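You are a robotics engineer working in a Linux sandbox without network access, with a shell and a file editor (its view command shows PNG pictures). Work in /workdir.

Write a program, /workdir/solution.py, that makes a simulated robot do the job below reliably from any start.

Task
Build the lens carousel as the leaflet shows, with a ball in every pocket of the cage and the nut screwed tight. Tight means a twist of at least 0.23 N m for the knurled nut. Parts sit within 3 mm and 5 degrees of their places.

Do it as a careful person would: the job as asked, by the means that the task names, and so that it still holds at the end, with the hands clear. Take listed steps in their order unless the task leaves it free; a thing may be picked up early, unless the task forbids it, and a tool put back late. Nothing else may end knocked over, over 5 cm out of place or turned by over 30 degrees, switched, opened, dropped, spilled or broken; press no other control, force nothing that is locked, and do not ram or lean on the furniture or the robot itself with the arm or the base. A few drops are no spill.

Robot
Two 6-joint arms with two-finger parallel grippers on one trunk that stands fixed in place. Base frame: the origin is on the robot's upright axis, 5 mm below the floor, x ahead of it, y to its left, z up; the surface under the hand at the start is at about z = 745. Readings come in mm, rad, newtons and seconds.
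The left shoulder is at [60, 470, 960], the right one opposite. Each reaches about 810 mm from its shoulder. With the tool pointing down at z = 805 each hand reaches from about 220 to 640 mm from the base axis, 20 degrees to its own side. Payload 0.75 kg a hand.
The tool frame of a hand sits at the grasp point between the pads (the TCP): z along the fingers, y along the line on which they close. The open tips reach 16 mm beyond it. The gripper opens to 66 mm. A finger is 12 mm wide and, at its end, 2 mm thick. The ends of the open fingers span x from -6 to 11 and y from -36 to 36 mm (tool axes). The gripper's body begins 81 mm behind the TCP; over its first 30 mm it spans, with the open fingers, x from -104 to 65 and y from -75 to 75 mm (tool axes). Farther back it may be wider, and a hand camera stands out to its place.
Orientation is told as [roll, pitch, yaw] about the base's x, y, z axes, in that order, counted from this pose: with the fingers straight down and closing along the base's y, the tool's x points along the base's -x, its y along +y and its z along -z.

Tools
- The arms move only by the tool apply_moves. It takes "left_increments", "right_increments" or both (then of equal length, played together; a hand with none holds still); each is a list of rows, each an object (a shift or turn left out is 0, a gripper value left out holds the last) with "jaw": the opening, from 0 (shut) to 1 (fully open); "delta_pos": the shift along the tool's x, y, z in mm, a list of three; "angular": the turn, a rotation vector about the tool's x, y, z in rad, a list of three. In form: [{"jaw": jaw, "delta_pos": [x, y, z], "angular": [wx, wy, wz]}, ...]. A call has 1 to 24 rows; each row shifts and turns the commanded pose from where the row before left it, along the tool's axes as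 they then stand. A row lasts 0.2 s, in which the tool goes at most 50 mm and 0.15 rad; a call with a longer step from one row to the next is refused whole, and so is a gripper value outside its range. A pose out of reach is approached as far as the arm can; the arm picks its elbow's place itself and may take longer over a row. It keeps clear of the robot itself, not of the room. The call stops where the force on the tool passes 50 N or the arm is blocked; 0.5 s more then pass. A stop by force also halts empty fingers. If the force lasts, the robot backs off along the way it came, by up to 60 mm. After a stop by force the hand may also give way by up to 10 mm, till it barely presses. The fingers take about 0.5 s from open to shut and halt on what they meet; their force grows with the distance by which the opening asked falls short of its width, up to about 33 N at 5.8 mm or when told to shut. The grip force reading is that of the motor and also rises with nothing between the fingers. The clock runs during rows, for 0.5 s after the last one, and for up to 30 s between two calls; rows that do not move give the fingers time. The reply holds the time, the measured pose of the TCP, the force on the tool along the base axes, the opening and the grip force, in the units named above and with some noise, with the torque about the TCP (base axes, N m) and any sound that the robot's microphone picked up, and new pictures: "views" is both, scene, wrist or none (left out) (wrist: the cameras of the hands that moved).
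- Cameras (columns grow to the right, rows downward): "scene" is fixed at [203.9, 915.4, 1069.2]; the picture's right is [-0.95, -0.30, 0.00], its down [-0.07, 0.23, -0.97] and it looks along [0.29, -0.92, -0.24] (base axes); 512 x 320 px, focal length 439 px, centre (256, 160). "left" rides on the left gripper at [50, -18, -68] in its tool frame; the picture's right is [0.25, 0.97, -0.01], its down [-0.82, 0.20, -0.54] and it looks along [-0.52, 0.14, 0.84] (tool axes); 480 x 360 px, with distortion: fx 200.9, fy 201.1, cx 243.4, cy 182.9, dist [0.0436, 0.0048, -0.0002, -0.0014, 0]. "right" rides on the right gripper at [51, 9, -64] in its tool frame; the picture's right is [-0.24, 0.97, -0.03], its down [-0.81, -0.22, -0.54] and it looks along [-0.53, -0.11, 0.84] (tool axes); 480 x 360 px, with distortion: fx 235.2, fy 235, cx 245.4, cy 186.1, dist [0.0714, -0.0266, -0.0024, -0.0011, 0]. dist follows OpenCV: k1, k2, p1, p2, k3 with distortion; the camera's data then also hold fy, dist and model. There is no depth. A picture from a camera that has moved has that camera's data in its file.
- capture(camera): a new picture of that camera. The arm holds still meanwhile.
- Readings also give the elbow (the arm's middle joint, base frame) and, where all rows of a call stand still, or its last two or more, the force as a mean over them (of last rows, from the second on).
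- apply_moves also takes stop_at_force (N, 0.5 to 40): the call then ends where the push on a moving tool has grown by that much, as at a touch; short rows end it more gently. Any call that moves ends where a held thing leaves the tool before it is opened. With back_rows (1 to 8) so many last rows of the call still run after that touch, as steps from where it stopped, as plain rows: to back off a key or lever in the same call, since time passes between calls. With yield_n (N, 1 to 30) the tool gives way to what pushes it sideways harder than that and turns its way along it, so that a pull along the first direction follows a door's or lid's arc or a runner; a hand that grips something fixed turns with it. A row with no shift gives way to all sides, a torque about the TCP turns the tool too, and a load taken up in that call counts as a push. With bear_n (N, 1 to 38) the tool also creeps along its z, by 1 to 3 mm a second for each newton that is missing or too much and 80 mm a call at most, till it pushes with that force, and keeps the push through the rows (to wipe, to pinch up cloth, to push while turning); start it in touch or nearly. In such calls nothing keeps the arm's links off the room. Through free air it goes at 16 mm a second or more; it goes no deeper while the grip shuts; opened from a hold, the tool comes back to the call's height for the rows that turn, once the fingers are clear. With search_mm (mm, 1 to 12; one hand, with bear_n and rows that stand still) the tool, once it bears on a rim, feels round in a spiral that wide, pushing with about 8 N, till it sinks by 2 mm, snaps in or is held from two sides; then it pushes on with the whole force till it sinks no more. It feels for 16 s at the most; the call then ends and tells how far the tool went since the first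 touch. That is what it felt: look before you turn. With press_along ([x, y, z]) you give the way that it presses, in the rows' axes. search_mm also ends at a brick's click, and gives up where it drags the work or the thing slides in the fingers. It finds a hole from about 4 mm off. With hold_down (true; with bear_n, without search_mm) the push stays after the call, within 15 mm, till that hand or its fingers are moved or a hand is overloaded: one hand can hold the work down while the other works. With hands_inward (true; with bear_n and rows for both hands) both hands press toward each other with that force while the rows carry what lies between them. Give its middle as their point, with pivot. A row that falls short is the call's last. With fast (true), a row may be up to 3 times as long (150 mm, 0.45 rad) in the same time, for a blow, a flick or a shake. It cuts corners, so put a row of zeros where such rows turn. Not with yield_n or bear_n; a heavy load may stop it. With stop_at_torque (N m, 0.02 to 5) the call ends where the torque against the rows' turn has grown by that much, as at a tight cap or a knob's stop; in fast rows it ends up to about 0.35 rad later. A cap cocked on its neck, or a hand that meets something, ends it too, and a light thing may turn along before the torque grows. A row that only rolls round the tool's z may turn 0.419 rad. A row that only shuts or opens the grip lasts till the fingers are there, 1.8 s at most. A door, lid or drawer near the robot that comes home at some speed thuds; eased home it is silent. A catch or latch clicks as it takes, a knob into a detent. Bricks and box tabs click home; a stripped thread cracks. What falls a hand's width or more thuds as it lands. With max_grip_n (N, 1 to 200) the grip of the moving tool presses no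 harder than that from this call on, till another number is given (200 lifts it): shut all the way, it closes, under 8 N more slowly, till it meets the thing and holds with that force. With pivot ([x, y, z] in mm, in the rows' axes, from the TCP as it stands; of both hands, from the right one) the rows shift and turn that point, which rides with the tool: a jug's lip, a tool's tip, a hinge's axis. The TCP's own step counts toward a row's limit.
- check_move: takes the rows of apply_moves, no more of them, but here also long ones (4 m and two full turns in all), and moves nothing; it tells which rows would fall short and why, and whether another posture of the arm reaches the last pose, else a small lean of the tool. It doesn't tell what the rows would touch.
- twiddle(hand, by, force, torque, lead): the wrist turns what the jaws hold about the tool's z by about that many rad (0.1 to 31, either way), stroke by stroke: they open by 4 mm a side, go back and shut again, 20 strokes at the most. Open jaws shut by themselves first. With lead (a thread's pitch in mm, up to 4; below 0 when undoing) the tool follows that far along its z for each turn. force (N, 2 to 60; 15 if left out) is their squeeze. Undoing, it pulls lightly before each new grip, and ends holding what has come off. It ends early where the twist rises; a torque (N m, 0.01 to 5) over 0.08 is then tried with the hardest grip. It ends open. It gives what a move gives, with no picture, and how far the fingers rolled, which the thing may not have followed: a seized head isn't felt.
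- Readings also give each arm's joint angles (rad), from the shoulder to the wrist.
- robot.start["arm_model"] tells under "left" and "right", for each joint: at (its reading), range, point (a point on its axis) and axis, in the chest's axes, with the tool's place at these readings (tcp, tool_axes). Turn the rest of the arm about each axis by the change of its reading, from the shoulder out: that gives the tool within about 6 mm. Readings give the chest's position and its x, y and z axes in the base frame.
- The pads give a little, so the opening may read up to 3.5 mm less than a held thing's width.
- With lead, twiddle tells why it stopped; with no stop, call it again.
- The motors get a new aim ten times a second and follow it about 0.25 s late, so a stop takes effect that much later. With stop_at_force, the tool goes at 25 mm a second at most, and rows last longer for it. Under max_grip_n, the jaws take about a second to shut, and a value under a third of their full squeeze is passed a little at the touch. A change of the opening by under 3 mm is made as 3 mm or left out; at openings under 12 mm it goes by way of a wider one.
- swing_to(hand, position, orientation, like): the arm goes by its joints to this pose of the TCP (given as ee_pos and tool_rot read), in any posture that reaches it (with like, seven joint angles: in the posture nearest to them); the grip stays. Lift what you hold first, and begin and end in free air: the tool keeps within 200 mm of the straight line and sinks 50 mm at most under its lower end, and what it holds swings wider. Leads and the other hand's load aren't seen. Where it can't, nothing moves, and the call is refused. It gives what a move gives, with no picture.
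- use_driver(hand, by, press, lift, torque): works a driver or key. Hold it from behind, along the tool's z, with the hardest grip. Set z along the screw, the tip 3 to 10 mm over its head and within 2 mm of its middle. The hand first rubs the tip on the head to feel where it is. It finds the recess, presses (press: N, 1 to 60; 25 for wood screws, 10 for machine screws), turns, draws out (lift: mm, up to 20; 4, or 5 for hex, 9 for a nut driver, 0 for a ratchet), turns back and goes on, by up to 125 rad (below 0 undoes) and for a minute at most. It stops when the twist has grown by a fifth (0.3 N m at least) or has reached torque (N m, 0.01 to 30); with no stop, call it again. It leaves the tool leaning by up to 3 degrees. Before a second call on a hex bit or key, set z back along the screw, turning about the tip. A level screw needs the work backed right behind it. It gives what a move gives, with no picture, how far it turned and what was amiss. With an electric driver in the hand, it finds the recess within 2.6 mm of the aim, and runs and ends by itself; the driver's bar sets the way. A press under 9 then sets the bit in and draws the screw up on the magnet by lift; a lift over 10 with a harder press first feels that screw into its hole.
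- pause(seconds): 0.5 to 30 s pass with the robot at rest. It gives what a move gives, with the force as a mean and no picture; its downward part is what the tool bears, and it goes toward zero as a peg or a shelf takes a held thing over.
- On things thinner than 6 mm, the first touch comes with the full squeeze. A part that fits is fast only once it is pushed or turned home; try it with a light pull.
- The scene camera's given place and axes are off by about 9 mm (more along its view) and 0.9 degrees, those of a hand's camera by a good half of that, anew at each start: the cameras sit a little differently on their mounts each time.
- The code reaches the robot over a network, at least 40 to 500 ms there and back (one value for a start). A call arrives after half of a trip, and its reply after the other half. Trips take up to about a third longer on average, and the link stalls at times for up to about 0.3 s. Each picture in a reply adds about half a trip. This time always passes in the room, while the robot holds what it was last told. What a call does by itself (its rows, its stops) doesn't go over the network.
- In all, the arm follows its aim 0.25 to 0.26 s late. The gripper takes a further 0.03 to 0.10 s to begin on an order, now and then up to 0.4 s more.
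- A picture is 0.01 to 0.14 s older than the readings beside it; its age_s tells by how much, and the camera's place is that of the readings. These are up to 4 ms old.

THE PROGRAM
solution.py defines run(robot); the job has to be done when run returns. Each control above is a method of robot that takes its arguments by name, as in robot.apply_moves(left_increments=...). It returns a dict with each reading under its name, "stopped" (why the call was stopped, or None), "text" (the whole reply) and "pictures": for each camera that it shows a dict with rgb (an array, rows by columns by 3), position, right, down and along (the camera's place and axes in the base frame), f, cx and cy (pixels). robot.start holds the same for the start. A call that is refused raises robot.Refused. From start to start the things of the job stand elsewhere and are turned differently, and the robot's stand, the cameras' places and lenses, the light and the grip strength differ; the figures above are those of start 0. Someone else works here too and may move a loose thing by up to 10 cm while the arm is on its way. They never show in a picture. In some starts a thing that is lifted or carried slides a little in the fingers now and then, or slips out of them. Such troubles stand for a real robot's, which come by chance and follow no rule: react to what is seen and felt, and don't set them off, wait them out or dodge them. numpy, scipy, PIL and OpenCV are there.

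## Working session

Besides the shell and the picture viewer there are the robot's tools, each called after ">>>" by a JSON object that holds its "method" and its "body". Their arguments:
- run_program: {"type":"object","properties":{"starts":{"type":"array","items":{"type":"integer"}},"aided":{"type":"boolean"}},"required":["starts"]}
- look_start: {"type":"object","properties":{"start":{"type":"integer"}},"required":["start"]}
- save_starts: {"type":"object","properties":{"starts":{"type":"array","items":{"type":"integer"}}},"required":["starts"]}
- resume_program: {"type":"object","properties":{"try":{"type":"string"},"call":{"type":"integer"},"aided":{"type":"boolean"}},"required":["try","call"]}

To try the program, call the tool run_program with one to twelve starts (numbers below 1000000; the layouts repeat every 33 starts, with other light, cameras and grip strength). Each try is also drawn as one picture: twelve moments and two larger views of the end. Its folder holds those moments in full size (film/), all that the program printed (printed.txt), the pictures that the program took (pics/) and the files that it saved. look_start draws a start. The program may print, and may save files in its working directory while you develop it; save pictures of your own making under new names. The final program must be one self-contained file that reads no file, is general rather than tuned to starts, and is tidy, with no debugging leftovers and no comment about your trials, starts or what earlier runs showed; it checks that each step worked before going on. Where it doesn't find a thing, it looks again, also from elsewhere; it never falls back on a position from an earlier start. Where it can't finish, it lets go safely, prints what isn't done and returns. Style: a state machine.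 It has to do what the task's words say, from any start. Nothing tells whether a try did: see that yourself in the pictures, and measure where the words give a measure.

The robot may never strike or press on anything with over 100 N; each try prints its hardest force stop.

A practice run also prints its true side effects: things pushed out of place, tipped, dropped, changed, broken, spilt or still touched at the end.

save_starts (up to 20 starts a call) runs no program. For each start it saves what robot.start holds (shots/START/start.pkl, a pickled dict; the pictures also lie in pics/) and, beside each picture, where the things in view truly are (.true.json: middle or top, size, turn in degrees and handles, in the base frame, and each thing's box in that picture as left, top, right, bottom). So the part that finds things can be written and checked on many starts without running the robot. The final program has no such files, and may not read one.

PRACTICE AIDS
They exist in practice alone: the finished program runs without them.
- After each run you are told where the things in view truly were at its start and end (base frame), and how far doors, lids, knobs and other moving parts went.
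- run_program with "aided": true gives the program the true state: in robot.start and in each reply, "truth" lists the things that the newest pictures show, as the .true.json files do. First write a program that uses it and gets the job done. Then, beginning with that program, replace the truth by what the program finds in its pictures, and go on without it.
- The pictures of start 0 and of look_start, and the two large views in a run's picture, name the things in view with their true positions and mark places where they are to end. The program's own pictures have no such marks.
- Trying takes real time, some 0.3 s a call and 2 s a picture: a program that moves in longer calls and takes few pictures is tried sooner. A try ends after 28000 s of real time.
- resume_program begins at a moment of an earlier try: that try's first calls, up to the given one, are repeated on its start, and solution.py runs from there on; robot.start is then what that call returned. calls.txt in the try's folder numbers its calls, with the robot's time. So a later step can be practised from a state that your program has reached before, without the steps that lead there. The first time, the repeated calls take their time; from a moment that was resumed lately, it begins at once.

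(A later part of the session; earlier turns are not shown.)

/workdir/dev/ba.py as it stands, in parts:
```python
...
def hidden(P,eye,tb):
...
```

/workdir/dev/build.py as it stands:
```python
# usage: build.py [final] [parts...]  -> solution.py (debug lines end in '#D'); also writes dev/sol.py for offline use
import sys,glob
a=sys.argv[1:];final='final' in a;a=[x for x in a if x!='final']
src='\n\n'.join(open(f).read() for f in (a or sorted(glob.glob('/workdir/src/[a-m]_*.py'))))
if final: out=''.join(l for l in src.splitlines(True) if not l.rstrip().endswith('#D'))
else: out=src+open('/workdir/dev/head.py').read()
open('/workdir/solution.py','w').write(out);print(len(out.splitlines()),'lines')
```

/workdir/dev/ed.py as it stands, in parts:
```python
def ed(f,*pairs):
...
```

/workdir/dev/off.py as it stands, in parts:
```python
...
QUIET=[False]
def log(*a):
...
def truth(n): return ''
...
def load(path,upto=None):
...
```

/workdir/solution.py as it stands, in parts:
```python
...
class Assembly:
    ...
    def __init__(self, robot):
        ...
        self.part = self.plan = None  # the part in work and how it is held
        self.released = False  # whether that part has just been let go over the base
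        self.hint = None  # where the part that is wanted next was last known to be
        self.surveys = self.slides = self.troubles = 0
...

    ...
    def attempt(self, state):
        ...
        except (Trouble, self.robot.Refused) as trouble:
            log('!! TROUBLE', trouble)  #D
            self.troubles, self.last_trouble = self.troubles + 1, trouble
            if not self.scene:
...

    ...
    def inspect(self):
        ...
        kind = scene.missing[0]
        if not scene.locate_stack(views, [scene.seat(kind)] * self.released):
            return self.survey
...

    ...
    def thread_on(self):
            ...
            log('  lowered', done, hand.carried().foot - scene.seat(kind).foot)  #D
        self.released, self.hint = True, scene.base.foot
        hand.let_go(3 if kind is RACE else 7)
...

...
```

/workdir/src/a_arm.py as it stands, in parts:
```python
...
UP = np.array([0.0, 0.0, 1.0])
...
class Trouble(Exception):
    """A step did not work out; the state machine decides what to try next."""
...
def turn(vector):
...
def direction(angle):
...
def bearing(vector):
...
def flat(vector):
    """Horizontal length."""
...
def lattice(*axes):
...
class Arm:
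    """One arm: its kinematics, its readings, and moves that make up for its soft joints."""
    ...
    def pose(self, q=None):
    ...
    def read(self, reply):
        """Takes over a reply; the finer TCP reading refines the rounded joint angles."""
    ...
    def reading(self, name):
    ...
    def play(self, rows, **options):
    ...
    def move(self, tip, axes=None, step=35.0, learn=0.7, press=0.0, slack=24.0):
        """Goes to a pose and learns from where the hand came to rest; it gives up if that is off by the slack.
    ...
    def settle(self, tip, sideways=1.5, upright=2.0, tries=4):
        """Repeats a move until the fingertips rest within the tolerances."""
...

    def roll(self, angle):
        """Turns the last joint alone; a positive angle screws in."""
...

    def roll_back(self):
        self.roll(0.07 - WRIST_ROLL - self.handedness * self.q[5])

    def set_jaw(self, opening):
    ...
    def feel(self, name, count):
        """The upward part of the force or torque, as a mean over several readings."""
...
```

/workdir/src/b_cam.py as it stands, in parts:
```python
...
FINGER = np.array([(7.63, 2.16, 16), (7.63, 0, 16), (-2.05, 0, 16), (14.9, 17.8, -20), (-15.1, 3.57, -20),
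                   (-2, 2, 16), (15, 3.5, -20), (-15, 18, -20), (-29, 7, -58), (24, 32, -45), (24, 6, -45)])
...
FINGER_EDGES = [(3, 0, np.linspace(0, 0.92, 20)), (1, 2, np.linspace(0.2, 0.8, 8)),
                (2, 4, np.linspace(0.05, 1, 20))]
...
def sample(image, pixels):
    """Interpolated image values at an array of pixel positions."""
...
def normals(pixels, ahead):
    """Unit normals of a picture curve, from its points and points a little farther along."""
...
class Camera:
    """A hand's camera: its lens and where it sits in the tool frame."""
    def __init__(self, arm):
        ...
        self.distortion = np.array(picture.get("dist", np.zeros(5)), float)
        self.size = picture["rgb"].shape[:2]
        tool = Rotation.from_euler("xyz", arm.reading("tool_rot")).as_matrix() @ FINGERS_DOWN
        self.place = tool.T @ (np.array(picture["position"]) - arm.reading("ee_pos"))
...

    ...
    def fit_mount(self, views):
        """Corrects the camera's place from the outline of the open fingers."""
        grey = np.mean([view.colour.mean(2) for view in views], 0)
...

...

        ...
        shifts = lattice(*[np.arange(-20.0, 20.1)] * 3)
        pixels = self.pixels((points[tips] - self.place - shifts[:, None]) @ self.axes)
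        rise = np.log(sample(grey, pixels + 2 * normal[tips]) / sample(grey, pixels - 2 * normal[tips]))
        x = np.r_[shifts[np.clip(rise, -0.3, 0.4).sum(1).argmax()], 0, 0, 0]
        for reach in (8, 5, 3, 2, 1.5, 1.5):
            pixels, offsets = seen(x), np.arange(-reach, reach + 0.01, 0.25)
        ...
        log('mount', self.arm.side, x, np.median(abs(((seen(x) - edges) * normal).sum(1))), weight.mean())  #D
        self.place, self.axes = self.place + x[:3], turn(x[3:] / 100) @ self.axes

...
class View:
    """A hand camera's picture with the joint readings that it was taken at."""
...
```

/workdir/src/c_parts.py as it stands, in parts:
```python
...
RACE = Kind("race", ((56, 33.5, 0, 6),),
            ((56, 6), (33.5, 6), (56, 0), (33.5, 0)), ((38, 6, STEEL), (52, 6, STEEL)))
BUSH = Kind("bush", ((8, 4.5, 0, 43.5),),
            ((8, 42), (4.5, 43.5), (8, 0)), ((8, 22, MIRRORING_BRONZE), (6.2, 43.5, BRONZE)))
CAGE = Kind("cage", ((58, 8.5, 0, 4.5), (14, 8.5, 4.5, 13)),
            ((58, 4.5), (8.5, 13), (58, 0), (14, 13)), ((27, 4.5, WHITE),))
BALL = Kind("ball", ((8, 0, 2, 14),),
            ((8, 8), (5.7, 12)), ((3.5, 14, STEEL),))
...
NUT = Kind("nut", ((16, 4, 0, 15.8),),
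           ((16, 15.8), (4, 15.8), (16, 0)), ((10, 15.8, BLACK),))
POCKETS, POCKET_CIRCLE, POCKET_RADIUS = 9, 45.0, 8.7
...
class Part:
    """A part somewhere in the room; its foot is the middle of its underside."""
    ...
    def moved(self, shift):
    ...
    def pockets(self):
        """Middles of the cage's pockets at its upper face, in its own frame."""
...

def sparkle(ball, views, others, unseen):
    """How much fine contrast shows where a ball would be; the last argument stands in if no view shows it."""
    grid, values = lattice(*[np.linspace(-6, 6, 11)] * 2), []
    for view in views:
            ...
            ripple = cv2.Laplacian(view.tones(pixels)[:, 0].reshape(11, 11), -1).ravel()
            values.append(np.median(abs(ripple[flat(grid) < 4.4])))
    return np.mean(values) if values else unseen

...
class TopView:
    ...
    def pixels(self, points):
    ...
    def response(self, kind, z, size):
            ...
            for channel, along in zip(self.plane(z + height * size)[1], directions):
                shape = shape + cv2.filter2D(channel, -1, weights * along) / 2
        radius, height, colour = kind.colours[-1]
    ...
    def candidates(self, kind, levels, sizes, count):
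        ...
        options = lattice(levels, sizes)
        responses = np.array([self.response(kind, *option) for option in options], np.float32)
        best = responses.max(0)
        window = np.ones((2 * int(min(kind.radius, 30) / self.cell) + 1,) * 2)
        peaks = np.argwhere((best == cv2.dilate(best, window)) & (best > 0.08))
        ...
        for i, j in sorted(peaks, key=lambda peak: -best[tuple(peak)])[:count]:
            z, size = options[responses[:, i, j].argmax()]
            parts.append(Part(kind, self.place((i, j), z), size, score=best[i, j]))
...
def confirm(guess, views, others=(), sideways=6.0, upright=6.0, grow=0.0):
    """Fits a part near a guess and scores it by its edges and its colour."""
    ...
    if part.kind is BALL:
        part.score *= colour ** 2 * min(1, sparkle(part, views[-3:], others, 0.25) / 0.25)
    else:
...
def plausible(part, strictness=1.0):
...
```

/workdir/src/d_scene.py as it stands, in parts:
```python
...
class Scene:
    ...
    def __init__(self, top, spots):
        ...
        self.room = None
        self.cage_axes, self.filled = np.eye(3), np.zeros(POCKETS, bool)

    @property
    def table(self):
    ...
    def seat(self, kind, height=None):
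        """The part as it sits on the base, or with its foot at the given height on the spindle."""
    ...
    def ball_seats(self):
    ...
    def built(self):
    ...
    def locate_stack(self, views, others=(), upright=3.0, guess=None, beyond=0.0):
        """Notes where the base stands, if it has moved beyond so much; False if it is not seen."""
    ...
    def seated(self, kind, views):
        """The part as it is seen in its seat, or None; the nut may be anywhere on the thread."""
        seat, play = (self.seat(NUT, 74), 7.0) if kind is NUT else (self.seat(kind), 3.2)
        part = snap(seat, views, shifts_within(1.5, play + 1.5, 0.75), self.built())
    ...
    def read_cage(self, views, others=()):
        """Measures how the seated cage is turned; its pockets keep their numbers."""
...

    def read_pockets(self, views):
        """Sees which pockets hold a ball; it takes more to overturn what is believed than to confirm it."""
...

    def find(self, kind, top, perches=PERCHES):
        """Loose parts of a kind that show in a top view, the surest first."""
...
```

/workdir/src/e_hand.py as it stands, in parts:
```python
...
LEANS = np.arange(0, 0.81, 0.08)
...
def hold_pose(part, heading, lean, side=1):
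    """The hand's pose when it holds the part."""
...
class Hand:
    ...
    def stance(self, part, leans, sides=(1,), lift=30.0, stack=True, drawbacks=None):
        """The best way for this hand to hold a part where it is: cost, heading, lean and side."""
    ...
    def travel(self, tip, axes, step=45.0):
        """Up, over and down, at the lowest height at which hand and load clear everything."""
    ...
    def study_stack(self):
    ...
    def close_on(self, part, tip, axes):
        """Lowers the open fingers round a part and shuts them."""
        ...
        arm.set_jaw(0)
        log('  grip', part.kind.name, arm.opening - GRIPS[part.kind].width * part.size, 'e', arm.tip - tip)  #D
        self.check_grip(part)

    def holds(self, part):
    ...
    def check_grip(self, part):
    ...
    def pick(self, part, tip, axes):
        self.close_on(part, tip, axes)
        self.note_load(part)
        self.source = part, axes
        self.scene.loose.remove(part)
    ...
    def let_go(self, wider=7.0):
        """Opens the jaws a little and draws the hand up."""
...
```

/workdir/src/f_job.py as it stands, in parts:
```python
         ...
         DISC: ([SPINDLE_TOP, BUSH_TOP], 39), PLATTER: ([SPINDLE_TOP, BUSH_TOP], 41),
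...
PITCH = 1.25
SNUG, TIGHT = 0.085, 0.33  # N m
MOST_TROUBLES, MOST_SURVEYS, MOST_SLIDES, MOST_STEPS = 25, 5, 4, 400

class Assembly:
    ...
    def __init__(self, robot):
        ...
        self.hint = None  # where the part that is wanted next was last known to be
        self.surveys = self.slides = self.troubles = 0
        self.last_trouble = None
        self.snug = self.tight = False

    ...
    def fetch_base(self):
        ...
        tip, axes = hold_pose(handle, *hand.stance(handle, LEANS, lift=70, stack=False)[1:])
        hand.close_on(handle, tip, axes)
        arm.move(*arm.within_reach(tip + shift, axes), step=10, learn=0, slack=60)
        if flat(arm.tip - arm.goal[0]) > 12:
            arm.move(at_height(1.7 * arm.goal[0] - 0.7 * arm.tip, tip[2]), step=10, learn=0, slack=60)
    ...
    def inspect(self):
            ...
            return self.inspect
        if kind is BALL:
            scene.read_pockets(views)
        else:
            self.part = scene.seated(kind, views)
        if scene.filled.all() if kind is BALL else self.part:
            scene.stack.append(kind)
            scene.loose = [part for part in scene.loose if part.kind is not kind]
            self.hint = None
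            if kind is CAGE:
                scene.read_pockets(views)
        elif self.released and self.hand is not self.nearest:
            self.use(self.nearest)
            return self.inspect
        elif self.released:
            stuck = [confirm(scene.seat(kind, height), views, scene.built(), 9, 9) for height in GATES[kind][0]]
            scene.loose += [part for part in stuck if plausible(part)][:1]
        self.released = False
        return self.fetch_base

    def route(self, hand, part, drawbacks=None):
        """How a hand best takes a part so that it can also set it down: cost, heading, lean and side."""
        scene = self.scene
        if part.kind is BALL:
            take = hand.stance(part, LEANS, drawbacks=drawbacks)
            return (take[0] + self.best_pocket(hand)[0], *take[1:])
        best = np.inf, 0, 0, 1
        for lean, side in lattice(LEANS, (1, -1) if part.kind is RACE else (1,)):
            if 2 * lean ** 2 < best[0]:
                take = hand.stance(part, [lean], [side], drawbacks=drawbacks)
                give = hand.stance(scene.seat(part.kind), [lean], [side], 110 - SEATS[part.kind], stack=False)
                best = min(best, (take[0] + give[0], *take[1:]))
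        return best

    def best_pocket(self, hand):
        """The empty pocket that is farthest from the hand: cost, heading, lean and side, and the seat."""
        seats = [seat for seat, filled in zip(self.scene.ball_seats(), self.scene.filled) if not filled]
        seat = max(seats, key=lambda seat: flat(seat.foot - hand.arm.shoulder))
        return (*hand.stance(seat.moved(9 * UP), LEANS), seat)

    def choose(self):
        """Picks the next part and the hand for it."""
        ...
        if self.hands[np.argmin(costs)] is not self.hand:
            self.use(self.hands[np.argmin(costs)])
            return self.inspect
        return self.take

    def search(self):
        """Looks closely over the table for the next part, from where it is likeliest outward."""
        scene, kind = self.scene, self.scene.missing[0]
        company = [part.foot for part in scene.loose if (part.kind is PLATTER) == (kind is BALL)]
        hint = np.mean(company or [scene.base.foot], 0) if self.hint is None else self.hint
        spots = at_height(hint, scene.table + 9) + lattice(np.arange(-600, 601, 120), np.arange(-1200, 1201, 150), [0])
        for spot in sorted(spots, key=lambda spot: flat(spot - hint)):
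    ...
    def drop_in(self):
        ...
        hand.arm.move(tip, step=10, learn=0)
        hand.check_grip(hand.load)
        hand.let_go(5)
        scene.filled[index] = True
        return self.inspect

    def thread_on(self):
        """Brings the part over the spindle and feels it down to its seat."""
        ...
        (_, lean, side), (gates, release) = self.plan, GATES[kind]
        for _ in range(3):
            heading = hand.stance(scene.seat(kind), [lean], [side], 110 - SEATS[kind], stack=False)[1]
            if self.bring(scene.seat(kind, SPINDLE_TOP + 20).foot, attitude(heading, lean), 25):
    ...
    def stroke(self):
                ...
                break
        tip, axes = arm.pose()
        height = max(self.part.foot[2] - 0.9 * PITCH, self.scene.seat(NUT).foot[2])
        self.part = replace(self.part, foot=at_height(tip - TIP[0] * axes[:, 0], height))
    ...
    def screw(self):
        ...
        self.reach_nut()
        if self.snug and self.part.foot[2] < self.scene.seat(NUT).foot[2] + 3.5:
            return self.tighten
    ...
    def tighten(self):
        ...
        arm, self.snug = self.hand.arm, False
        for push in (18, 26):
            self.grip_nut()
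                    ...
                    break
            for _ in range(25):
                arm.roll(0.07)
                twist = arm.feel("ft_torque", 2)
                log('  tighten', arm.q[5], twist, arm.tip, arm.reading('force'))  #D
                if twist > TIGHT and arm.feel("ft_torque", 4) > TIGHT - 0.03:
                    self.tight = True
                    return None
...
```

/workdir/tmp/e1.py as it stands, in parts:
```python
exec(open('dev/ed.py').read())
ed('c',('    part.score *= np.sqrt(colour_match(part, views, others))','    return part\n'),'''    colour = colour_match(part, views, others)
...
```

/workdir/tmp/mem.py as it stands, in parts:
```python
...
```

```bash
cd /workdir && grep -A14 '== drop_in left ball 348.5' runs/021_start41/log.txt | cut -c1-150 | tail -9; ls shots | wc -l; cat > tmp/sh.py <<'E'
exec(open('dev/off.py').read());QUIET[0]=True
def sharp(c,views):
    grey=np.mean([v.colour.mean(2) for v in views],0);op=views[0].opening;P=[];A=[]
    for side in (-1,1):
        k=(FINGER+[0,op/2,0])*[1,side,1]
        for a,b,sh in FINGER_EDGES: P.append(k[a]+np.outer(sh,k[b]-k[a]));A.append(P[-1]+0.01*side*(k[b]-k[a]))
    px,ah=(c.pixels((np.vstack(x)-c.place)@c.axes) for x in (P,A));n=normals(px,ah)
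    r=lambda d:(sample(grey,px+d*n)-sample(grey,px-d*n))
    return np.median(r(0.7)/r(4))
for f in sorted(glob.glob('shots/*/start.pkl'),key=lambda f:int(f.split('/')[1])):
    st=pickle.load(open(f,'rb'));o=[]
    for s in ('left','right'):
        c=Camera(Arm(types.SimpleNamespace(start=st),s));v=View(c,st['pictures'][s]);c.fit_mount([v]);o.append(f'{sharp(c,[v]):.2f}/{v.level:.0f}')
    print(f.split('/')[1],*o,end='; ')
D=pickle.load(open('tmp/pk.pkl','rb'));g11=lattice(*[np.linspace(-6,6,11)]*2)
def lap(I): return np.median(abs(cv2.Laplacian(sample(I,(g11[...,::-1]/0.6+20)).reshape(11,11),-1).ravel()[flat(g11)<4.4]))
for run in '020_start33 020_start44 021_start34 021_start35 021_start36 021_start37 021_start41 021_start45'.split():
    arms,cams,V,T=load(run,22);c=cams['left'];V=[v for v in V if 0<v.call<=38 and v.camera is c];c.fit_mount(V)
    x=[lap(np.ascontiguousarray(t[...,0])) for d in D if d['run']==run for p,l in zip(d['P'],d['lab']) for _,t,ok,_ in p if ok and l]
    print('\n',run,round(sharp(c,V),2),round(np.mean([v.level for v in V])),np.median(x).round(2),end='')
E
OMP_NUM_THREADS=1 python tmp/sh.py
```

```text
   mv l [333.3 153.5 785.8] e [ 1.  -1.5  2.3] trim [-0.3 -3.5  4.1] F [-0.4, 0.1, 8.0] 13.9
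   mv l [333.3 153.5 785.8] e [ 1.4 -2.3  2.2] trim [-0.6 -2.9  3.3] F [0.4, -0.5, 11.5] 13.9
   mv l [333.3 153.5 785.8] e [ 1.5 -2.6  2.1] trim [-1.1 -2.1  2.5] F [1.6, -2.4, 12.4] 13.9
   mv l [333.3 153.5 785.8] e [ 1.2 -2.5  2.1] trim [-1.6 -1.2  1.8] F [2.0, -3.4, 12.8] 13.9
   mv l [333.3 153.5 777.8] e [ 4.9 -5.1  7.2] trim [-2.  -0.3  1. ] F [3.0, -5.1, 14.1] 13.9
   mv l [334.8 153.8 849.9] e [-1.8  1.8 -2.4] trim [-2.  -0.3  1. ] F [-0.4, -0.6, -2.4] 20.9
== inspect left ball 363.7 247
   mv l [268.7 190.5 858.7] e [0.8 0.  1. ] trim [-0.7 -1.6  2.7] F [1.1, -3.0, -0.8] 65.6
   mv l [313.5 230.3 858.7] e [ 0.1  0.4 -0. ] trim [-1.3 -1.6  2. ] F [1.3, -1.0, -0.3] 65.6
33
0 0.51/148 0.58/128; 1 0.55/164 0.65/150; 2 0.49/151 0.42/133; 3 0.56/143 0.43/150; 4 0.53/149 0.60/113; 5 0.58/161 0.55/136; 6 0.64/150 0.49/126; 7 0.63/142 0.56/145; 8 0.56/193 0.43/147; 9 0.50/157 0.44/136; 10 0.54/127 0.63/118; 11 0.63/131 0.49/107; 12 0.45/175 0.57/163; 13 0.49/114 0.55/115; 14 0.55/137 0.43/129; 15 0.52/149 0.52/121; 16 0.59/140 0.45/103; 17 0.53/169 0.49/143; 18 0.64/149 0.44/143; 19 0.54/150 0.64/148; 20 0.46/130 0.45/120; 21 0.53/156 0.52/144; 22 0.49/154 0.57/133; 23 0.52/108 0.64/134; 24 0.44/153 0.54/150; 25 0.56/165 0.58/110; 26 0.42/142 0.60/129; 27 0.63/166 0.57/160; 28 0.56/126 0.56/146; 29 0.54/125 0.47/136; 30 0.45/159 0.50/174; 31 0.53/171 0.41/141; 32 0.53/146 0.48/133; 
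 020_start33 0.59 160 0.34
 020_start44 0.6 141 0.3
 021_start34 0.56 166 0.28
 021_start35 0.61 130 0.35
 021_start36 0.54 152 0.26
 021_start37 0.57 155 0.34
 021_start41 0.41 128 0.11
 021_start45 0.61 168 0.33
```

```bash
cd /workdir && cat dev/ed.py; sed -n 100,112p src/f_job.py; cat > tmp/e.py <<'E'
exec(open('dev/ed.py').read())
ed('a',('    def roll(self, angle):','    def roll_back'),'''    def roll(self, angle, step=0.41, **options):
        """Turns the last joint alone; a positive angle screws in."""
        count = int(abs(angle) / step) + 1
        self.command = self.command[0], self.command[1] @ turn(angle * UP)
        self.goal = self.goal[0], self.goal[1] @ turn(angle * UP)
        self.play([{"angular": [0, 0, angle / count]}] * count, **options)

''')
ed('b','''        self.size = picture["rgb"].shape[:2]
''','''        self.size, self.sharpness = picture["rgb"].shape[:2], 0.5
''','"""Corrects the camera\'s place from the outline of the open fingers."""','"""Measures the camera\'s place and its sharpness on the outline of the open fingers."""',
'''        pixels = self.pixels((points[tips] - self.place - shifts[:, None]) @ self.axes)
        rise = np.log(sample(grey, pixels + 2 * normal[tips]) / sample(grey, pixels - 2 * normal[tips]))
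        x = np.r_[shifts[np.clip(rise, -0.3, 0.4).sum(1).argmax()], 0, 0, 0]
''','''        votes = np.zeros(len(shifts))
        for point, outward in zip(points[tips], normal[tips]):
            pixels = self.pixels((point - self.place - shifts) @ self.axes)
            votes += np.clip(np.log(sample(grey, pixels + 2 * outward) / sample(grey, pixels - 2 * outward)), -0.3, 0.4)
        x = np.r_[shifts[votes.argmax()], 0, 0, 0]
''','''        self.place, self.axes = self.place + x[:3]''','''        near, far = (sample(grey, seen(x) + d * normal) - sample(grey, seen(x) - d * normal) for d in (0.7, 4))
        self.sharpness = np.clip(np.median(near / np.maximum(far, 1)), 0.35, 0.62)
        self.place, self.axes = self.place + x[:3]''')
ed('c',('def sparkle(','    grid, values'),'''def sparkle(ball, views, others, unseen):
    """The fine contrast where a ball would be, about 1 for a ball; the last argument stands in if it is hidden."""
''','values.append(np.median(abs(ripple[flat(grid) < 4.4])))','values.append(np.median(abs(ripple[flat(grid) < 4.4])) / (1.6 * view.camera.sharpness ** 3))',
'sparkle(part, views[-3:], others, 0.25) / 0.25','sparkle(part, views[-3:], others, 1.0) / 0.8',
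'''                shape = shape + cv2.filter2D(channel, -1, weights * along) / 2''','''                shape = shape + cv2.filter2D(channel, -1, weights * along) / 2''',
'''        responses = np.array([self.response(kind, *option) for option in options], np.float32)
        best = responses.max(0)
''','''        best, choice = 0.0, 0
        for index, option in enumerate(options):
            response = self.response(kind, *option)
            best, choice = np.maximum(best, response), np.where(response > best, index, choice)
''','options[responses[:, i, j].argmax()]','options[choice[i, j]]')
ed('d','''        self.cage_axes, self.filled = np.eye(3), np.zeros(POCKETS, bool)
''','''        self.cage_axes, self.filled = np.eye(3), np.zeros(POCKETS, bool)
        self.sparkle_limits = np.full(POCKETS, 0.5)  # between an empty pocket and a filled one
''','(self.seat(NUT, 74), 7.0)','(self.seat(NUT, 72.5), 9.5)',
('    def read_pockets','    def find(self'),'''    def doubtful_pocket(self, views):
        """A pocket that does not look as filled or as empty as it is believed to be, with its sparkle, or None."""
        self.read_cage(views)
        seen = np.array([sparkle(ball, views, [self.base, self.seat(BUSH)], float(filled))
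                         for ball, filled in zip(self.ball_seats(), self.filled)])
        log('  pockets', ' '.join(f'{int(100 * v)}{"*" * any(flat(np.array(t[:2]) - truth("cage")[0][:2] - (b.foot - self.base.foot)[:2]) < 7 for t in truth("l ball") if truth("cage"))}' for v, b in zip(seen, self.ball_seats())))  #D
        doubts = np.flatnonzero((seen > self.sparkle_limits) != self.filled)
        return (doubts[0], seen[doubts[0]]) if len(doubts) else None

    def note_pocket(self, index, seen, filled):
        """Takes over what was felt in a pocket that looked so; the same look raises no doubt again."""
        self.filled[index] = filled
        self.sparkle_limits[index] = min(0.5, 0.65 * seen) if filled else max(0.5, 1.3 * seen)

''')
ed('f','SNUG, TIGHT = 0.085, 0.33  # N m','SNUG, TIGHT = 0.1, 0.23  # N m',
'''        self.surveys = self.slides''','''        self.doubt = None  # a pocket that has to be felt
        self.surveys = self.slides''',
('''        if kind is BALL:
            scene.read_pockets(views)''','    def route('),'''        if kind is BALL:
            self.doubt = scene.doubtful_pocket(views)
            if self.doubt:
                return self.feel_pocket
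        else:
            self.part = scene.seated(kind, views)
        if scene.filled.all() if kind is BALL else self.part:
            scene.stack.append(kind)
            scene.loose = [part for part in scene.loose if part.kind is not kind]
            self.hint = None
            if kind is CAGE:
                scene.read_cage(views)
        elif self.released and self.hand is not self.nearest:
            self.use(self.nearest)
            return self.inspect
        elif kind is not BALL:
            stuck = [confirm(scene.seat(kind, height), views, scene.built(), 9, 9) for height in GATES[kind][0]]
            self.part = max(stuck, key=lambda part: part.score)
            log('  stuck?', self.part.foot - scene.base.foot, self.part.score)  #D
            if plausible(self.part) and kind is RACE and self.nudges < MOST_NUDGES:
                return self.nudge
            if plausible(self.part) and self.released:
                scene.loose.append(self.part)
        self.released = False
        return self.fetch_base

    def feel_pocket(self):
        """Shuts the fingers over a pocket to learn whether it holds a ball."""
        hand, (index, seen) = self.hand, self.doubt
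        ball = self.scene.ball_seats()[index].moved(3.5 * UP)
        hand.close_on(ball, *hold_pose(ball, *hand.stance(ball.moved(14 * UP), LEANS, drawbacks=self.across(ball))[1:]))
        self.scene.note_pocket(index, seen, hand.arm.opening > 5)
        hand.let_go(8)
        return self.inspect

    def across(self, ball):
        """A cost for poses whose fingers do not close across the ring of pockets."""
        along = direction(bearing(ball.foot - self.scene.base.foot) + np.pi / 2)
        return lambda pose: 0.2 * (along @ pose[1][:, 1]) ** 2

    def nudge(self):
        """Pushes a race that hangs on the boss toward the middle, so that it drops."""
        scene, hand = self.scene, self.hand
        self.nudges += 1
        outward = direction(bearing(self.part.foot - scene.base.foot))
        rim = scene.base.foot + scene.size * (RACE.radius * outward + 13.3 * UP)
        tip, axes = hold_pose(Part(BALL, rim, 1.0), *hand.stance(Part(BALL, rim, 1.0), LEANS, stack=False)[1:])
        start = tip + (flat(self.part.foot - scene.base.foot) + 12) * outward
        hand.arm.set_jaw(0)
        hand.travel(start + 20 * UP, axes)
        hand.arm.settle(start, 2.0, 1.2)
        hand.arm.move(tip - 5 * outward, step=4, learn=0)
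        hand.arm.move(start, step=10, learn=0)
        hand.rise(100)
        return self.inspect

''','''            self.use(self.hands[np.argmin(costs)])
            return self.inspect
        return self.take
''','''            self.use(self.hands[np.argmin(costs)])
            return self.sight_base
        return self.take

    def sight_base(self):
        """Measures the base anew with the hand that is to set the part on it."""
        before = self.scene.base.foot
        found = self.scene.locate_stack(self.hand.study_stack())
        return self.take if found and flat(self.scene.base.foot - before) < 12 else self.inspect
''','''        hand.check_grip(hand.load)
        hand.let_go(5)
        scene.filled[index] = True
''','''        hand.check_grip(hand.load)
        if hand.arm.tip[2] > tip[2] + 5.5:
            raise Trouble("the ball does not go into its pocket")
        hand.let_go(5)
        scene.note_pocket(index, 1.0, True)
''','self.surveys = self.slides = self.troubles = 0','self.surveys = self.slides = self.nudges = self.troubles = 0',
'MOST_TROUBLES, MOST_SURVEYS, MOST_SLIDES, MOST_STEPS = 25, 5, 4, 400','MOST_TROUBLES, MOST_SURVEYS, MOST_SLIDES, MOST_NUDGES, MOST_STEPS = 25, 5, 4, 4, 400',
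'''        hand.close_on(handle, tip, axes)
''','''        hand.close_on(handle, tip, axes)
        hand.check_grip(handle)
''',
('''        for _ in range(3):
            arm.roll(1.9)''','        tip, axes = arm.pose()\n        height'),'''        try:
            arm.roll(5.7, 0.24, stop_at_torque=2 * SNUG)
            snug = arm.reading("ft_torque")[2] > SNUG and arm.feel("ft_torque", 3) > SNUG
        except Trouble:
            snug = True
        log('  roll', arm.q[5], arm.reading("ft_torque")[2], arm.tip, arm.reading("force"))  #D
''','.foot[2] + 3.5:','.foot[2] + 5:',
'        for push in (18, 26):','        for push, margin in ((18, 0.12), (26, 0.05)):',
('            for _ in range(25):','                    self.tight'),'''            for _ in range(25):
                arm.roll(0.025)
                twist = arm.feel("ft_torque", 1)
                log('  tighten', arm.q[5] * 100, twist, arm.tip, arm.reading('force'))  #D
                if twist > TIGHT + margin and arm.feel("ft_torque", 5) > TIGHT + margin:
''')
ed('e','''e', arm.tip - tip)  #D
        self.check_grip(part)
''','''e', arm.tip - tip)  #D
''','''        self.close_on(part, tip, axes)
''','''        self.close_on(part, tip, axes)
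        self.check_grip(part)
''')
E
python tmp/e.py && python dev/build.py && OMP_NUM_THREADS=1 python tmp/mem.py 020_start44
```

```text
def ed(f,*pairs):
    import glob
    f=glob.glob(f'/workdir/src/{f}_*.py')[0];s=open(f).read()
    for a,b in zip(pairs[::2],pairs[1::2]):
        if isinstance(a,tuple):
            i=s.index(a[0]);j=s.index(a[1],i+1) if a[1] else len(s);s=s[:i]+b+s[j:]
        else:
            assert s.count(a)==1,(s.count(a),a);s=s.replace(a,b)
    open(f,'w').write(s)
        self.use(self.nearest)
        return self.inspect

    def awkwardness(self, spots):
        """How much the hands would have to lean to work at these spots; the nut needs one upright."""
        excess = np.array([flat(spots - hand.arm.shoulder - hand.arm.error[6:]) - WRIST_REACH for hand in self.hands])
        return (np.clip(excess / 216 - 0.25, 0, None) ** 2).sum(0) + 0.02 * np.clip(excess.min(0) + 40, 0, None)

    def fetch_base(self):
        """Slides the base over bare table if it stands too far from the hands."""
        scene, base = self.scene, self.scene.base
        shifts = lattice(*[np.arange(-160, 161, 5.0)] * 2, [0])
        room = sample(scene.room, scene.top.pixels(base.foot + np.linspace(0, 1, 20)[:, None, None] * shifts))
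1768 lines
start 79 0.3
load 277 0.6
calib 277 2.7
scene 321 11.5
loose 330 22.0
```

```bash
cd /workdir && cat > tmp/e.py <<'E'
exec(open('dev/ed.py').read())
ed('f',('    def across(','    def nudge('),'','hand.stance(ball.moved(14 * UP), LEANS, drawbacks=self.across(ball))','hand.stance(ball.moved(6 * UP), LEANS)',
'''        self.released = False  # whether that part has just been let go over the base
''','','''        if not scene.locate_stack(views, [scene.seat(kind)] * self.released):''','''        expected = kind is not BALL and all(part.kind is not kind for part in scene.loose)
        if not scene.locate_stack(views, [scene.seat(kind)] * expected):''','elif self.released and self.hand','elif expected and self.hand',
'        elif kind is not BALL:\n            stuck','        elif expected:\n            stuck','plausible(self.part) and self.released:','plausible(self.part):','        self.released = False\n','',
'self.released, self.hint = True, scene.base.foot','self.hint = scene.base.foot',
'''            log('!! TROUBLE', trouble)  #D
''','''            log('!! TROUBLE', trouble)  #D
''')
E
python tmp/e.py && grep -n released src/*.py; python dev/build.py; python -m pyflakes solution.py 2>&1 | head; rm tmp/st_020_start41.pkl tmp/st_021_start33.pkl
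```

```text
1762 lines
python3.13: No module named pyflakes
```

>>> {"method": "run_program", "body": {"starts": [33,36,41,44,46,47,48,49,50,51], "aided": true}}

```text
start 33: the program ran to its end; ended at 1243 s after 928 calls; force stops 0; side effects: none; picture: runs/022_start33/film.png
truly, at the start (base frame, mm): spindle base middle [466.0, 14.0, 787.0], turned 78.0 degrees; grooved race middle [473.0, -181.0, 765.0], turned 76.0 degrees; bronze bush middle [389.0, -264.0, 776.0], turned 3.0 degrees; ball cage middle [518.0, -337.0, 761.0], turned 92.0 degrees; steel ball middle [323.0, 413.0, 767.0], turned -89.0 degrees; steel ball middle [565.0, 304.0, 762.0], turned 21.0 degrees; steel ball middle [325.0, 321.0, 767.0], turned -89.0 degrees; steel ball middle [396.0, 219.0, 762.0], turned 49.0 degrees; steel ball middle [344.0, 364.0, 762.0], turned 147.0 degrees; steel ball middle [554.0, 218.0, 762.0], turned -106.0 degrees; steel ball middle [507.0, 152.0, 753.0], turned 156.0 degrees; steel ball middle [560.0, 181.0, 762.0], turned 85.0 degrees; steel ball middle [332.0, 177.0, 762.0], turned 140.0 degrees; thrust disc middle [343.0, -159.0, 760.0], turned -17.0 degrees; acacia platter middle [460.0, 330.0, 767.0], turned -177.0 degrees; brass washer middle [344.0, -336.0, 763.0], turned 97.0 degrees
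truly, at the end (base frame, mm): spindle base middle [383.0, 29.0, 787.0], turned -5.0 degrees; grooved race middle [382.0, 29.0, 765.0], turned -43.0 degrees; ball cage middle [383.0, 29.0, 775.0], turned 49.0 degrees; acacia platter middle [383.0, 29.0, 797.0], turned 67.0 degrees; brass washer middle [382.0, 29.0, 813.0], turned 10.0 degrees; knurled nut middle [383.0, 29.0, 822.0], turned -32.0 degrees; platter board middle [436.0, 309.0, 754.0], turned -88.0 degrees; bearing board middle [400.0, -240.0, 757.0], turned -98.0 degrees
The carousel is built and the nut is tight.

start 36: the program ran to its end; ended at 1139 s after 719 calls; force stops 0; side effects: none; picture: runs/022_start36/film.png
truly, at the start (base frame, mm): spindle base middle [491.0, -1.0, 792.0], turned -42.0 degrees; grooved race middle [503.0, -212.0, 769.0], turned 112.0 degrees; bronze bush middle [288.0, -279.0, 781.0], turned 93.0 degrees; ball cage middle [553.0, -420.0, 765.0], turned -12.0 degrees; steel ball middle [352.0, 418.0, 766.0], turned 60.0 degrees; steel ball middle [386.0, 341.0, 766.0], turned -50.0 degrees; steel ball middle [367.0, 288.0, 766.0], turned 128.0 degrees; steel ball middle [320.0, 172.0, 766.0], turned 137.0 degrees; steel ball middle [365.0, 260.0, 766.0], turned -177.0 degrees; steel ball middle [382.0, 179.0, 766.0], turned 4.0 degrees; steel ball middle [345.0, 221.0, 766.0], turned -139.0 degrees; steel ball middle [523.0, 137.0, 766.0], turned 158.0 degrees; steel ball middle [624.0, 217.0, 757.0], turned -67.0 degrees; thrust disc middle [363.0, -194.0, 764.0], turned 7.0 degrees; acacia platter middle [491.0, 286.0, 771.0], turned -90.0 degrees; brass washer middle [377.0, -380.0, 767.0], turned -75.0 degrees
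truly, at the end (base frame, mm): spindle base middle [376.0, 40.0, 792.0], turned -61.0 degrees; grooved race middle [376.0, 39.0, 769.0], turned 147.0 degrees; ball cage middle [376.0, 39.0, 779.0], turned 41.0 degrees; acacia platter middle [377.0, 39.0, 803.0], turned -126.0 degrees; brass washer middle [376.0, 39.0, 820.0], turned -7.0 degrees; knurled nut middle [376.0, 40.0, 830.0], turned 14.0 degrees; bearing board middle [428.0, -274.0, 760.0], turned -95.0 degrees; platter board middle [461.0, 269.0, 757.0], turned -99.0 degrees
The carousel is built and the nut is tight.

start 41: the program ran to its end; ended at 1092 s after 804 calls; force stops 0; side effects: none; picture: runs/022_start41/film.png
truly, at the start (base frame, mm): spindle base middle [429.0, 242.0, 791.0], turned -87.0 degrees; grooved race middle [498.0, 36.0, 769.0], turned -96.0 degrees; bronze bush middle [278.0, -69.0, 771.0], turned 54.0 degrees; ball cage middle [558.0, -137.0, 765.0], turned 46.0 degrees; steel ball middle [285.0, 508.0, 766.0], turned 17.0 degrees; steel ball middle [279.0, 472.0, 766.0], turned 0.0 degrees; steel ball middle [502.0, 462.0, 766.0], turned -168.0 degrees; steel ball middle [416.0, 378.0, 772.0], turned 5.0 degrees; steel ball middle [290.0, 435.0, 766.0], turned -6.0 degrees; steel ball middle [317.0, 351.0, 766.0], turned -92.0 degrees; steel ball middle [501.0, 395.0, 766.0], turned -163.0 degrees; steel ball middle [363.0, 372.0, 772.0], turned -89.0 degrees; thrust disc middle [360.0, 26.0, 764.0], turned -21.0 degrees; acacia platter middle [395.0, 505.0, 771.0], turned -142.0 degrees; brass washer middle [400.0, -143.0, 767.0], turned -106.0 degrees; knurled nut middle [312.0, -81.0, 766.0], turned 79.0 degrees
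truly, at the end (base frame, mm): spindle base middle [301.0, 201.0, 791.0], turned -90.0 degrees; grooved race middle [302.0, 201.0, 769.0], turned -145.0 degrees; ball cage middle [301.0, 202.0, 779.0], turned 104.0 degrees; acacia platter middle [300.0, 201.0, 801.0], turned 162.0 degrees; brass washer middle [301.0, 200.0, 816.0], turned -95.0 degrees; knurled nut middle [301.0, 201.0, 825.0], turned 30.0 degrees; platter board middle [370.0, 483.0, 758.0], turned -89.0 degrees
The carousel is built and the nut is tight.

start 44: the program ran to its end; ended at 1214 s after 782 calls; force stops 0; side effects: none; picture: runs/022_start44/film.png
truly, at the start (base frame, mm): spindle base middle [480.0, 181.0, 777.0], turned -103.0 degrees; grooved race middle [571.0, -16.0, 757.0], turned -108.0 degrees; bronze bush middle [381.0, -169.0, 767.0], turned 59.0 degrees; ball cage middle [541.0, -142.0, 752.0], turned -174.0 degrees; steel ball middle [315.0, 554.0, 758.0], turned -85.0 degrees; steel ball middle [319.0, 511.0, 758.0], turned -85.0 degrees; steel ball middle [587.0, 337.0, 745.0], turned -100.0 degrees; steel ball middle [396.0, 586.0, 754.0], turned 125.0 degrees; steel ball middle [460.0, 368.0, 754.0], turned -72.0 degrees; steel ball middle [345.0, 334.0, 754.0], turned 14.0 degrees; steel ball middle [428.0, 360.0, 759.0], turned 47.0 degrees; steel ball middle [524.0, 361.0, 759.0], turned 80.0 degrees; steel ball middle [578.0, 408.0, 745.0], turned -54.0 degrees; thrust disc middle [445.0, 15.0, 752.0], turned 74.0 degrees; acacia platter middle [450.0, 485.0, 758.0], turned -29.0 degrees; brass washer middle [435.0, -152.0, 754.0], turned -92.0 degrees
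truly, at the end (base frame, mm): spindle base middle [363.0, 187.0, 777.0], turned -100.0 degrees; grooved race middle [363.0, 187.0, 757.0], turned -76.0 degrees; ball cage middle [362.0, 187.0, 766.0], turned -170.0 degrees; acacia platter middle [363.0, 187.0, 787.0], turned -78.0 degrees; brass washer middle [363.0, 187.0, 802.0], turned -96.0 degrees; knurled nut middle [363.0, 187.0, 811.0], turned -126.0 degrees; platter board middle [429.0, 463.0, 746.0], turned -85.0 degrees
The carousel is built and the nut is tight.

start 46: the program ran to its end; ended at 992 s after 643 calls; force stops 0; side effects: none; picture: runs/022_start46/film.png
truly, at the start (base frame, mm): spindle base middle [436.0, 64.0, 791.0], turned -95.0 degrees; grooved race middle [482.0, -136.0, 768.0], turned -103.0 degrees; bronze bush middle [302.0, -331.0, 779.0], turned -5.0 degrees; ball cage middle [520.0, -347.0, 763.0], turned -58.0 degrees; steel ball middle [314.0, 425.0, 765.0], turned 74.0 degrees; steel ball middle [309.0, 371.0, 765.0], turned -112.0 degrees; steel ball middle [470.0, 242.0, 765.0], turned 98.0 degrees; steel ball middle [335.0, 460.0, 765.0], turned -149.0 degrees; steel ball middle [274.0, 277.0, 765.0], turned 74.0 degrees; steel ball middle [424.0, 266.0, 765.0], turned -30.0 degrees; steel ball middle [371.0, 223.0, 765.0], turned -123.0 degrees; steel ball middle [302.0, 224.0, 765.0], turned -19.0 degrees; steel ball middle [509.0, 232.0, 765.0], turned -16.0 degrees; thrust disc middle [335.0, -121.0, 762.0], turned 32.0 degrees; acacia platter middle [527.0, 412.0, 770.0], turned -83.0 degrees; brass washer middle [350.0, -309.0, 765.0], turned 105.0 degrees
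truly, at the end (base frame, mm): spindle base middle [426.0, 68.0, 791.0], turned -98.0 degrees; grooved race middle [425.0, 68.0, 768.0], turned -52.0 degrees; ball cage middle [426.0, 68.0, 778.0], turned 3.0 degrees; acacia platter middle [426.0, 68.0, 802.0], turned -124.0 degrees; brass washer middle [426.0, 67.0, 819.0], turned 72.0 degrees; knurled nut middle [426.0, 68.0, 829.0], turned -96.0 degrees; platter board middle [410.0, 329.0, 756.0], turned -91.0 degrees; bearing board middle [400.0, -202.0, 759.0], turned -94.0 degrees
The carousel is built and the nut is tight.

start 47: the program ran to its end; ended at 1704 s after 1205 calls; force stops 0; side effects: none; picture: runs/022_start47/film.png
truly, at the start (base frame, mm): spindle base middle [476.0, -14.0, 784.0], turned -100.0 degrees; grooved race middle [517.0, -196.0, 761.0], turned -75.0 degrees; bronze bush middle [375.0, -341.0, 773.0], turned -40.0 degrees; ball cage middle [533.0, -344.0, 757.0], turned 11.0 degrees; steel ball middle [398.0, 355.0, 758.0], turned 148.0 degrees; steel ball middle [544.0, 122.0, 758.0], turned 80.0 degrees; steel ball middle [390.0, 297.0, 758.0], turned 179.0 degrees; steel ball middle [619.0, 242.0, 758.0], turned 95.0 degrees; steel ball middle [421.0, 160.0, 758.0], turned 11.0 degrees; steel ball middle [573.0, 187.0, 758.0], turned 100.0 degrees; steel ball middle [413.0, 403.0, 758.0], turned -23.0 degrees; steel ball middle [476.0, 153.0, 758.0], turned 11.0 degrees; steel ball middle [351.0, 149.0, 758.0], turned -177.0 degrees; thrust disc middle [374.0, -209.0, 756.0], turned -38.0 degrees; acacia platter middle [508.0, 283.0, 763.0], turned 163.0 degrees; brass washer middle [422.0, -392.0, 759.0], turned 109.0 degrees
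truly, at the end (base frame, mm): spindle base middle [376.0, -24.0, 784.0], turned -126.0 degrees; grooved race middle [376.0, -24.0, 761.0], turned -51.0 degrees; bronze bush middle [376.0, -24.0, 788.0], turned -37.0 degrees; ball cage middle [376.0, -24.0, 771.0], turned 26.0 degrees; acacia platter middle [376.0, -24.0, 796.0], turned 100.0 degrees; brass washer middle [376.0, -24.0, 812.0], turned 107.0 degrees; knurled nut middle [376.0, -24.0, 823.0], turned -66.0 degrees; bearing board middle [450.0, -279.0, 752.0], turned -85.0 degrees; platter board middle [480.0, 261.0, 749.0], turned -92.0 degrees
The carousel is built and the nut is tight.

start 48: the program ran to its end; ended at 882 s after 668 calls; force stops 0; side effects: none; picture: runs/022_start48/film.png
truly, at the start (base frame, mm): spindle base middle [460.0, 95.0, 775.0], turned -81.0 degrees; grooved race middle [511.0, -96.0, 753.0], turned 67.0 degrees; bronze bush middle [425.0, -201.0, 764.0], turned 131.0 degrees; ball cage middle [508.0, -235.0, 748.0], turned 62.0 degrees; steel ball middle [336.0, 262.0, 750.0], turned -12.0 degrees; steel ball middle [365.0, 433.0, 750.0], turned 172.0 degrees; steel ball middle [331.0, 420.0, 750.0], turned 80.0 degrees; steel ball middle [478.0, 273.0, 750.0], turned 77.0 degrees; steel ball middle [340.0, 307.0, 754.0], turned -94.0 degrees; steel ball middle [569.0, 289.0, 750.0], turned -180.0 degrees; steel ball middle [585.0, 362.0, 750.0], turned 2.0 degrees; steel ball middle [486.0, 243.0, 750.0], turned -15.0 degrees; steel ball middle [594.0, 394.0, 750.0], turned 166.0 degrees; thrust disc middle [373.0, -88.0, 747.0], turned -143.0 degrees; acacia platter middle [485.0, 397.0, 754.0], turned 53.0 degrees; brass washer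 middle [397.0, -267.0, 750.0], turned 95.0 degrees
truly, at the end (base frame, mm): spindle base middle [454.0, 98.0, 775.0], turned -84.0 degrees; grooved race middle [455.0, 98.0, 753.0], turned 29.0 degrees; ball cage middle [455.0, 98.0, 762.0], turned 61.0 degrees; acacia platter middle [454.0, 99.0, 786.0], turned 15.0 degrees; brass washer middle [454.0, 99.0, 802.0], turned 69.0 degrees; knurled nut middle [454.0, 98.0, 811.0], turned -116.0 degrees; platter board middle [455.0, 376.0, 741.0], turned -94.0 degrees; bearing board middle [438.0, -157.0, 744.0], turned -92.0 degrees
The carousel is built and the nut is tight.

start 49: the program ran to its end; ended at 2700 s after 1602 calls; force stops 0; side effects: none; picture: runs/022_start49/film.png
truly, at the start (base frame, mm): spindle base middle [522.0, 19.0, 782.0], turned -83.0 degrees; grooved race middle [527.0, -189.0, 761.0], turned -84.0 degrees; bronze bush middle [368.0, -320.0, 771.0], turned 112.0 degrees; ball cage middle [585.0, -336.0, 756.0], turned -100.0 degrees; steel ball middle [347.0, 391.0, 758.0], turned 91.0 degrees; steel ball middle [358.0, 338.0, 758.0], turned 155.0 degrees; steel ball middle [363.0, 278.0, 758.0], turned -55.0 degrees; steel ball middle [347.0, 244.0, 762.0], turned -86.0 degrees; steel ball middle [355.0, 185.0, 758.0], turned -111.0 degrees; steel ball middle [395.0, 165.0, 762.0], turned -86.0 degrees; steel ball middle [552.0, 194.0, 758.0], turned -84.0 degrees; steel ball middle [587.0, 226.0, 758.0], turned 66.0 degrees; steel ball middle [342.0, 133.0, 749.0], turned -85.0 degrees; thrust disc middle [390.0, -186.0, 756.0], turned -149.0 degrees; acacia platter middle [476.0, 304.0, 763.0], turned -40.0 degrees; knurled nut middle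 [309.0, -348.0, 751.0], turned 65.0 degrees
truly, at the end (base frame, mm): spindle base middle [415.0, 46.0, 782.0], turned -101.0 degrees; grooved race middle [414.0, 46.0, 761.0], turned -41.0 degrees; ball cage middle [414.0, 46.0, 770.0], turned -56.0 degrees; acacia platter middle [414.0, 46.0, 792.0], turned -68.0 degrees; brass washer middle [414.0, 46.0, 808.0], turned 130.0 degrees; knurled nut middle [430.0, 37.0, 819.0], turned 58.0 degrees; platter board middle [451.0, 281.0, 750.0], turned -87.0 degrees; bearing board middle [455.0, -256.0, 753.0], turned -90.0 degrees
Not done: the nut is not in place; the nut is not tight

start 50: the program ran to its end; ended at 1158 s after 952 calls; force stops 0; side effects: none; picture: runs/022_start50/film.png
truly, at the start (base frame, mm): spindle base middle [398.0, 46.0, 778.0], turned -74.0 degrees; grooved race middle [465.0, -137.0, 757.0], turned -88.0 degrees; bronze bush middle [293.0, -321.0, 767.0], turned -16.0 degrees; ball cage middle [468.0, -274.0, 752.0], turned 49.0 degrees; steel ball middle [383.0, 453.0, 754.0], turned 164.0 degrees; steel ball middle [277.0, 341.0, 754.0], turned -96.0 degrees; steel ball middle [256.0, 302.0, 758.0], turned -91.0 degrees; steel ball middle [258.0, 211.0, 754.0], turned -115.0 degrees; steel ball middle [483.0, 198.0, 754.0], turned 8.0 degrees; steel ball middle [404.0, 154.0, 745.0], turned 33.0 degrees; steel ball middle [388.0, 210.0, 754.0], turned 134.0 degrees; steel ball middle [492.0, 309.0, 754.0], turned 6.0 degrees; thrust disc middle [339.0, -136.0, 752.0], turned 111.0 degrees; acacia platter middle [388.0, 348.0, 758.0], turned 60.0 degrees; brass washer middle [363.0, -306.0, 754.0], turned -85.0 degrees; knurled nut middle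 [281.0, -266.0, 754.0], turned -74.0 degrees
truly, at the end (base frame, mm): spindle base middle [404.0, 36.0, 778.0], turned -69.0 degrees; grooved race middle [405.0, 35.0, 757.0], turned -33.0 degrees; acacia platter middle [403.0, 36.0, 788.0], turned 24.0 degrees; brass washer middle [404.0, 36.0, 803.0], turned -107.0 degrees; knurled nut middle [404.0, 36.0, 812.0], turned 102.0 degrees; platter board middle [364.0, 328.0, 746.0], turned -91.0 degrees; bearing board middle [404.0, -211.0, 749.0], turned -91.0 degrees
The carousel is built and the nut is tight.

start 51: the program ran to its end; ended at 1953 s after 1236 calls; force stops 0; side effects: none; picture: runs/022_start51/film.png
truly, at the start (base frame, mm): spindle base middle [490.0, 14.0, 789.0], turned -72.0 degrees; grooved race middle [548.0, -190.0, 767.0], turned 119.0 degrees; bronze bush middle [656.0, -328.0, 769.0], turned -97.0 degrees; ball cage middle [574.0, -324.0, 763.0], turned -25.0 degrees; steel ball middle [236.0, 379.0, 764.0], turned 159.0 degrees; steel ball middle [297.0, 341.0, 764.0], turned -16.0 degrees; steel ball middle [290.0, 382.0, 764.0], turned 33.0 degrees; steel ball middle [280.0, 229.0, 769.0], turned -78.0 degrees; steel ball middle [410.0, 207.0, 764.0], turned 121.0 degrees; steel ball middle [356.0, 144.0, 764.0], turned 151.0 degrees; steel ball middle [590.0, 329.0, 756.0], turned 145.0 degrees; steel ball middle [334.0, 179.0, 764.0], turned -103.0 degrees; steel ball middle [499.0, 122.0, 756.0], turned -97.0 degrees; thrust disc middle [414.0, -220.0, 762.0], turned -93.0 degrees; acacia platter middle [399.0, 307.0, 769.0], turned -160.0 degrees; brass washer middle [479.0, -381.0, 765.0], turned 101.0 degrees
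truly, at the end (base frame, mm): spindle base middle [414.0, 43.0, 789.0], turned -69.0 degrees; grooved race middle [415.0, 43.0, 767.0], turned -169.0 degrees; ball cage middle [414.0, 42.0, 777.0], turned 8.0 degrees; acacia platter middle [414.0, 43.0, 799.0], turned 171.0 degrees; brass washer middle [414.0, 43.0, 814.0], turned 117.0 degrees; knurled nut middle [414.0, 43.0, 824.0], turned 5.0 degrees; platter board middle [379.0, 281.0, 756.0], turned -77.0 degrees; bearing board middle [492.0, -272.0, 759.0], turned -77.0 degrees
The carousel is built and the nut is tight.
```

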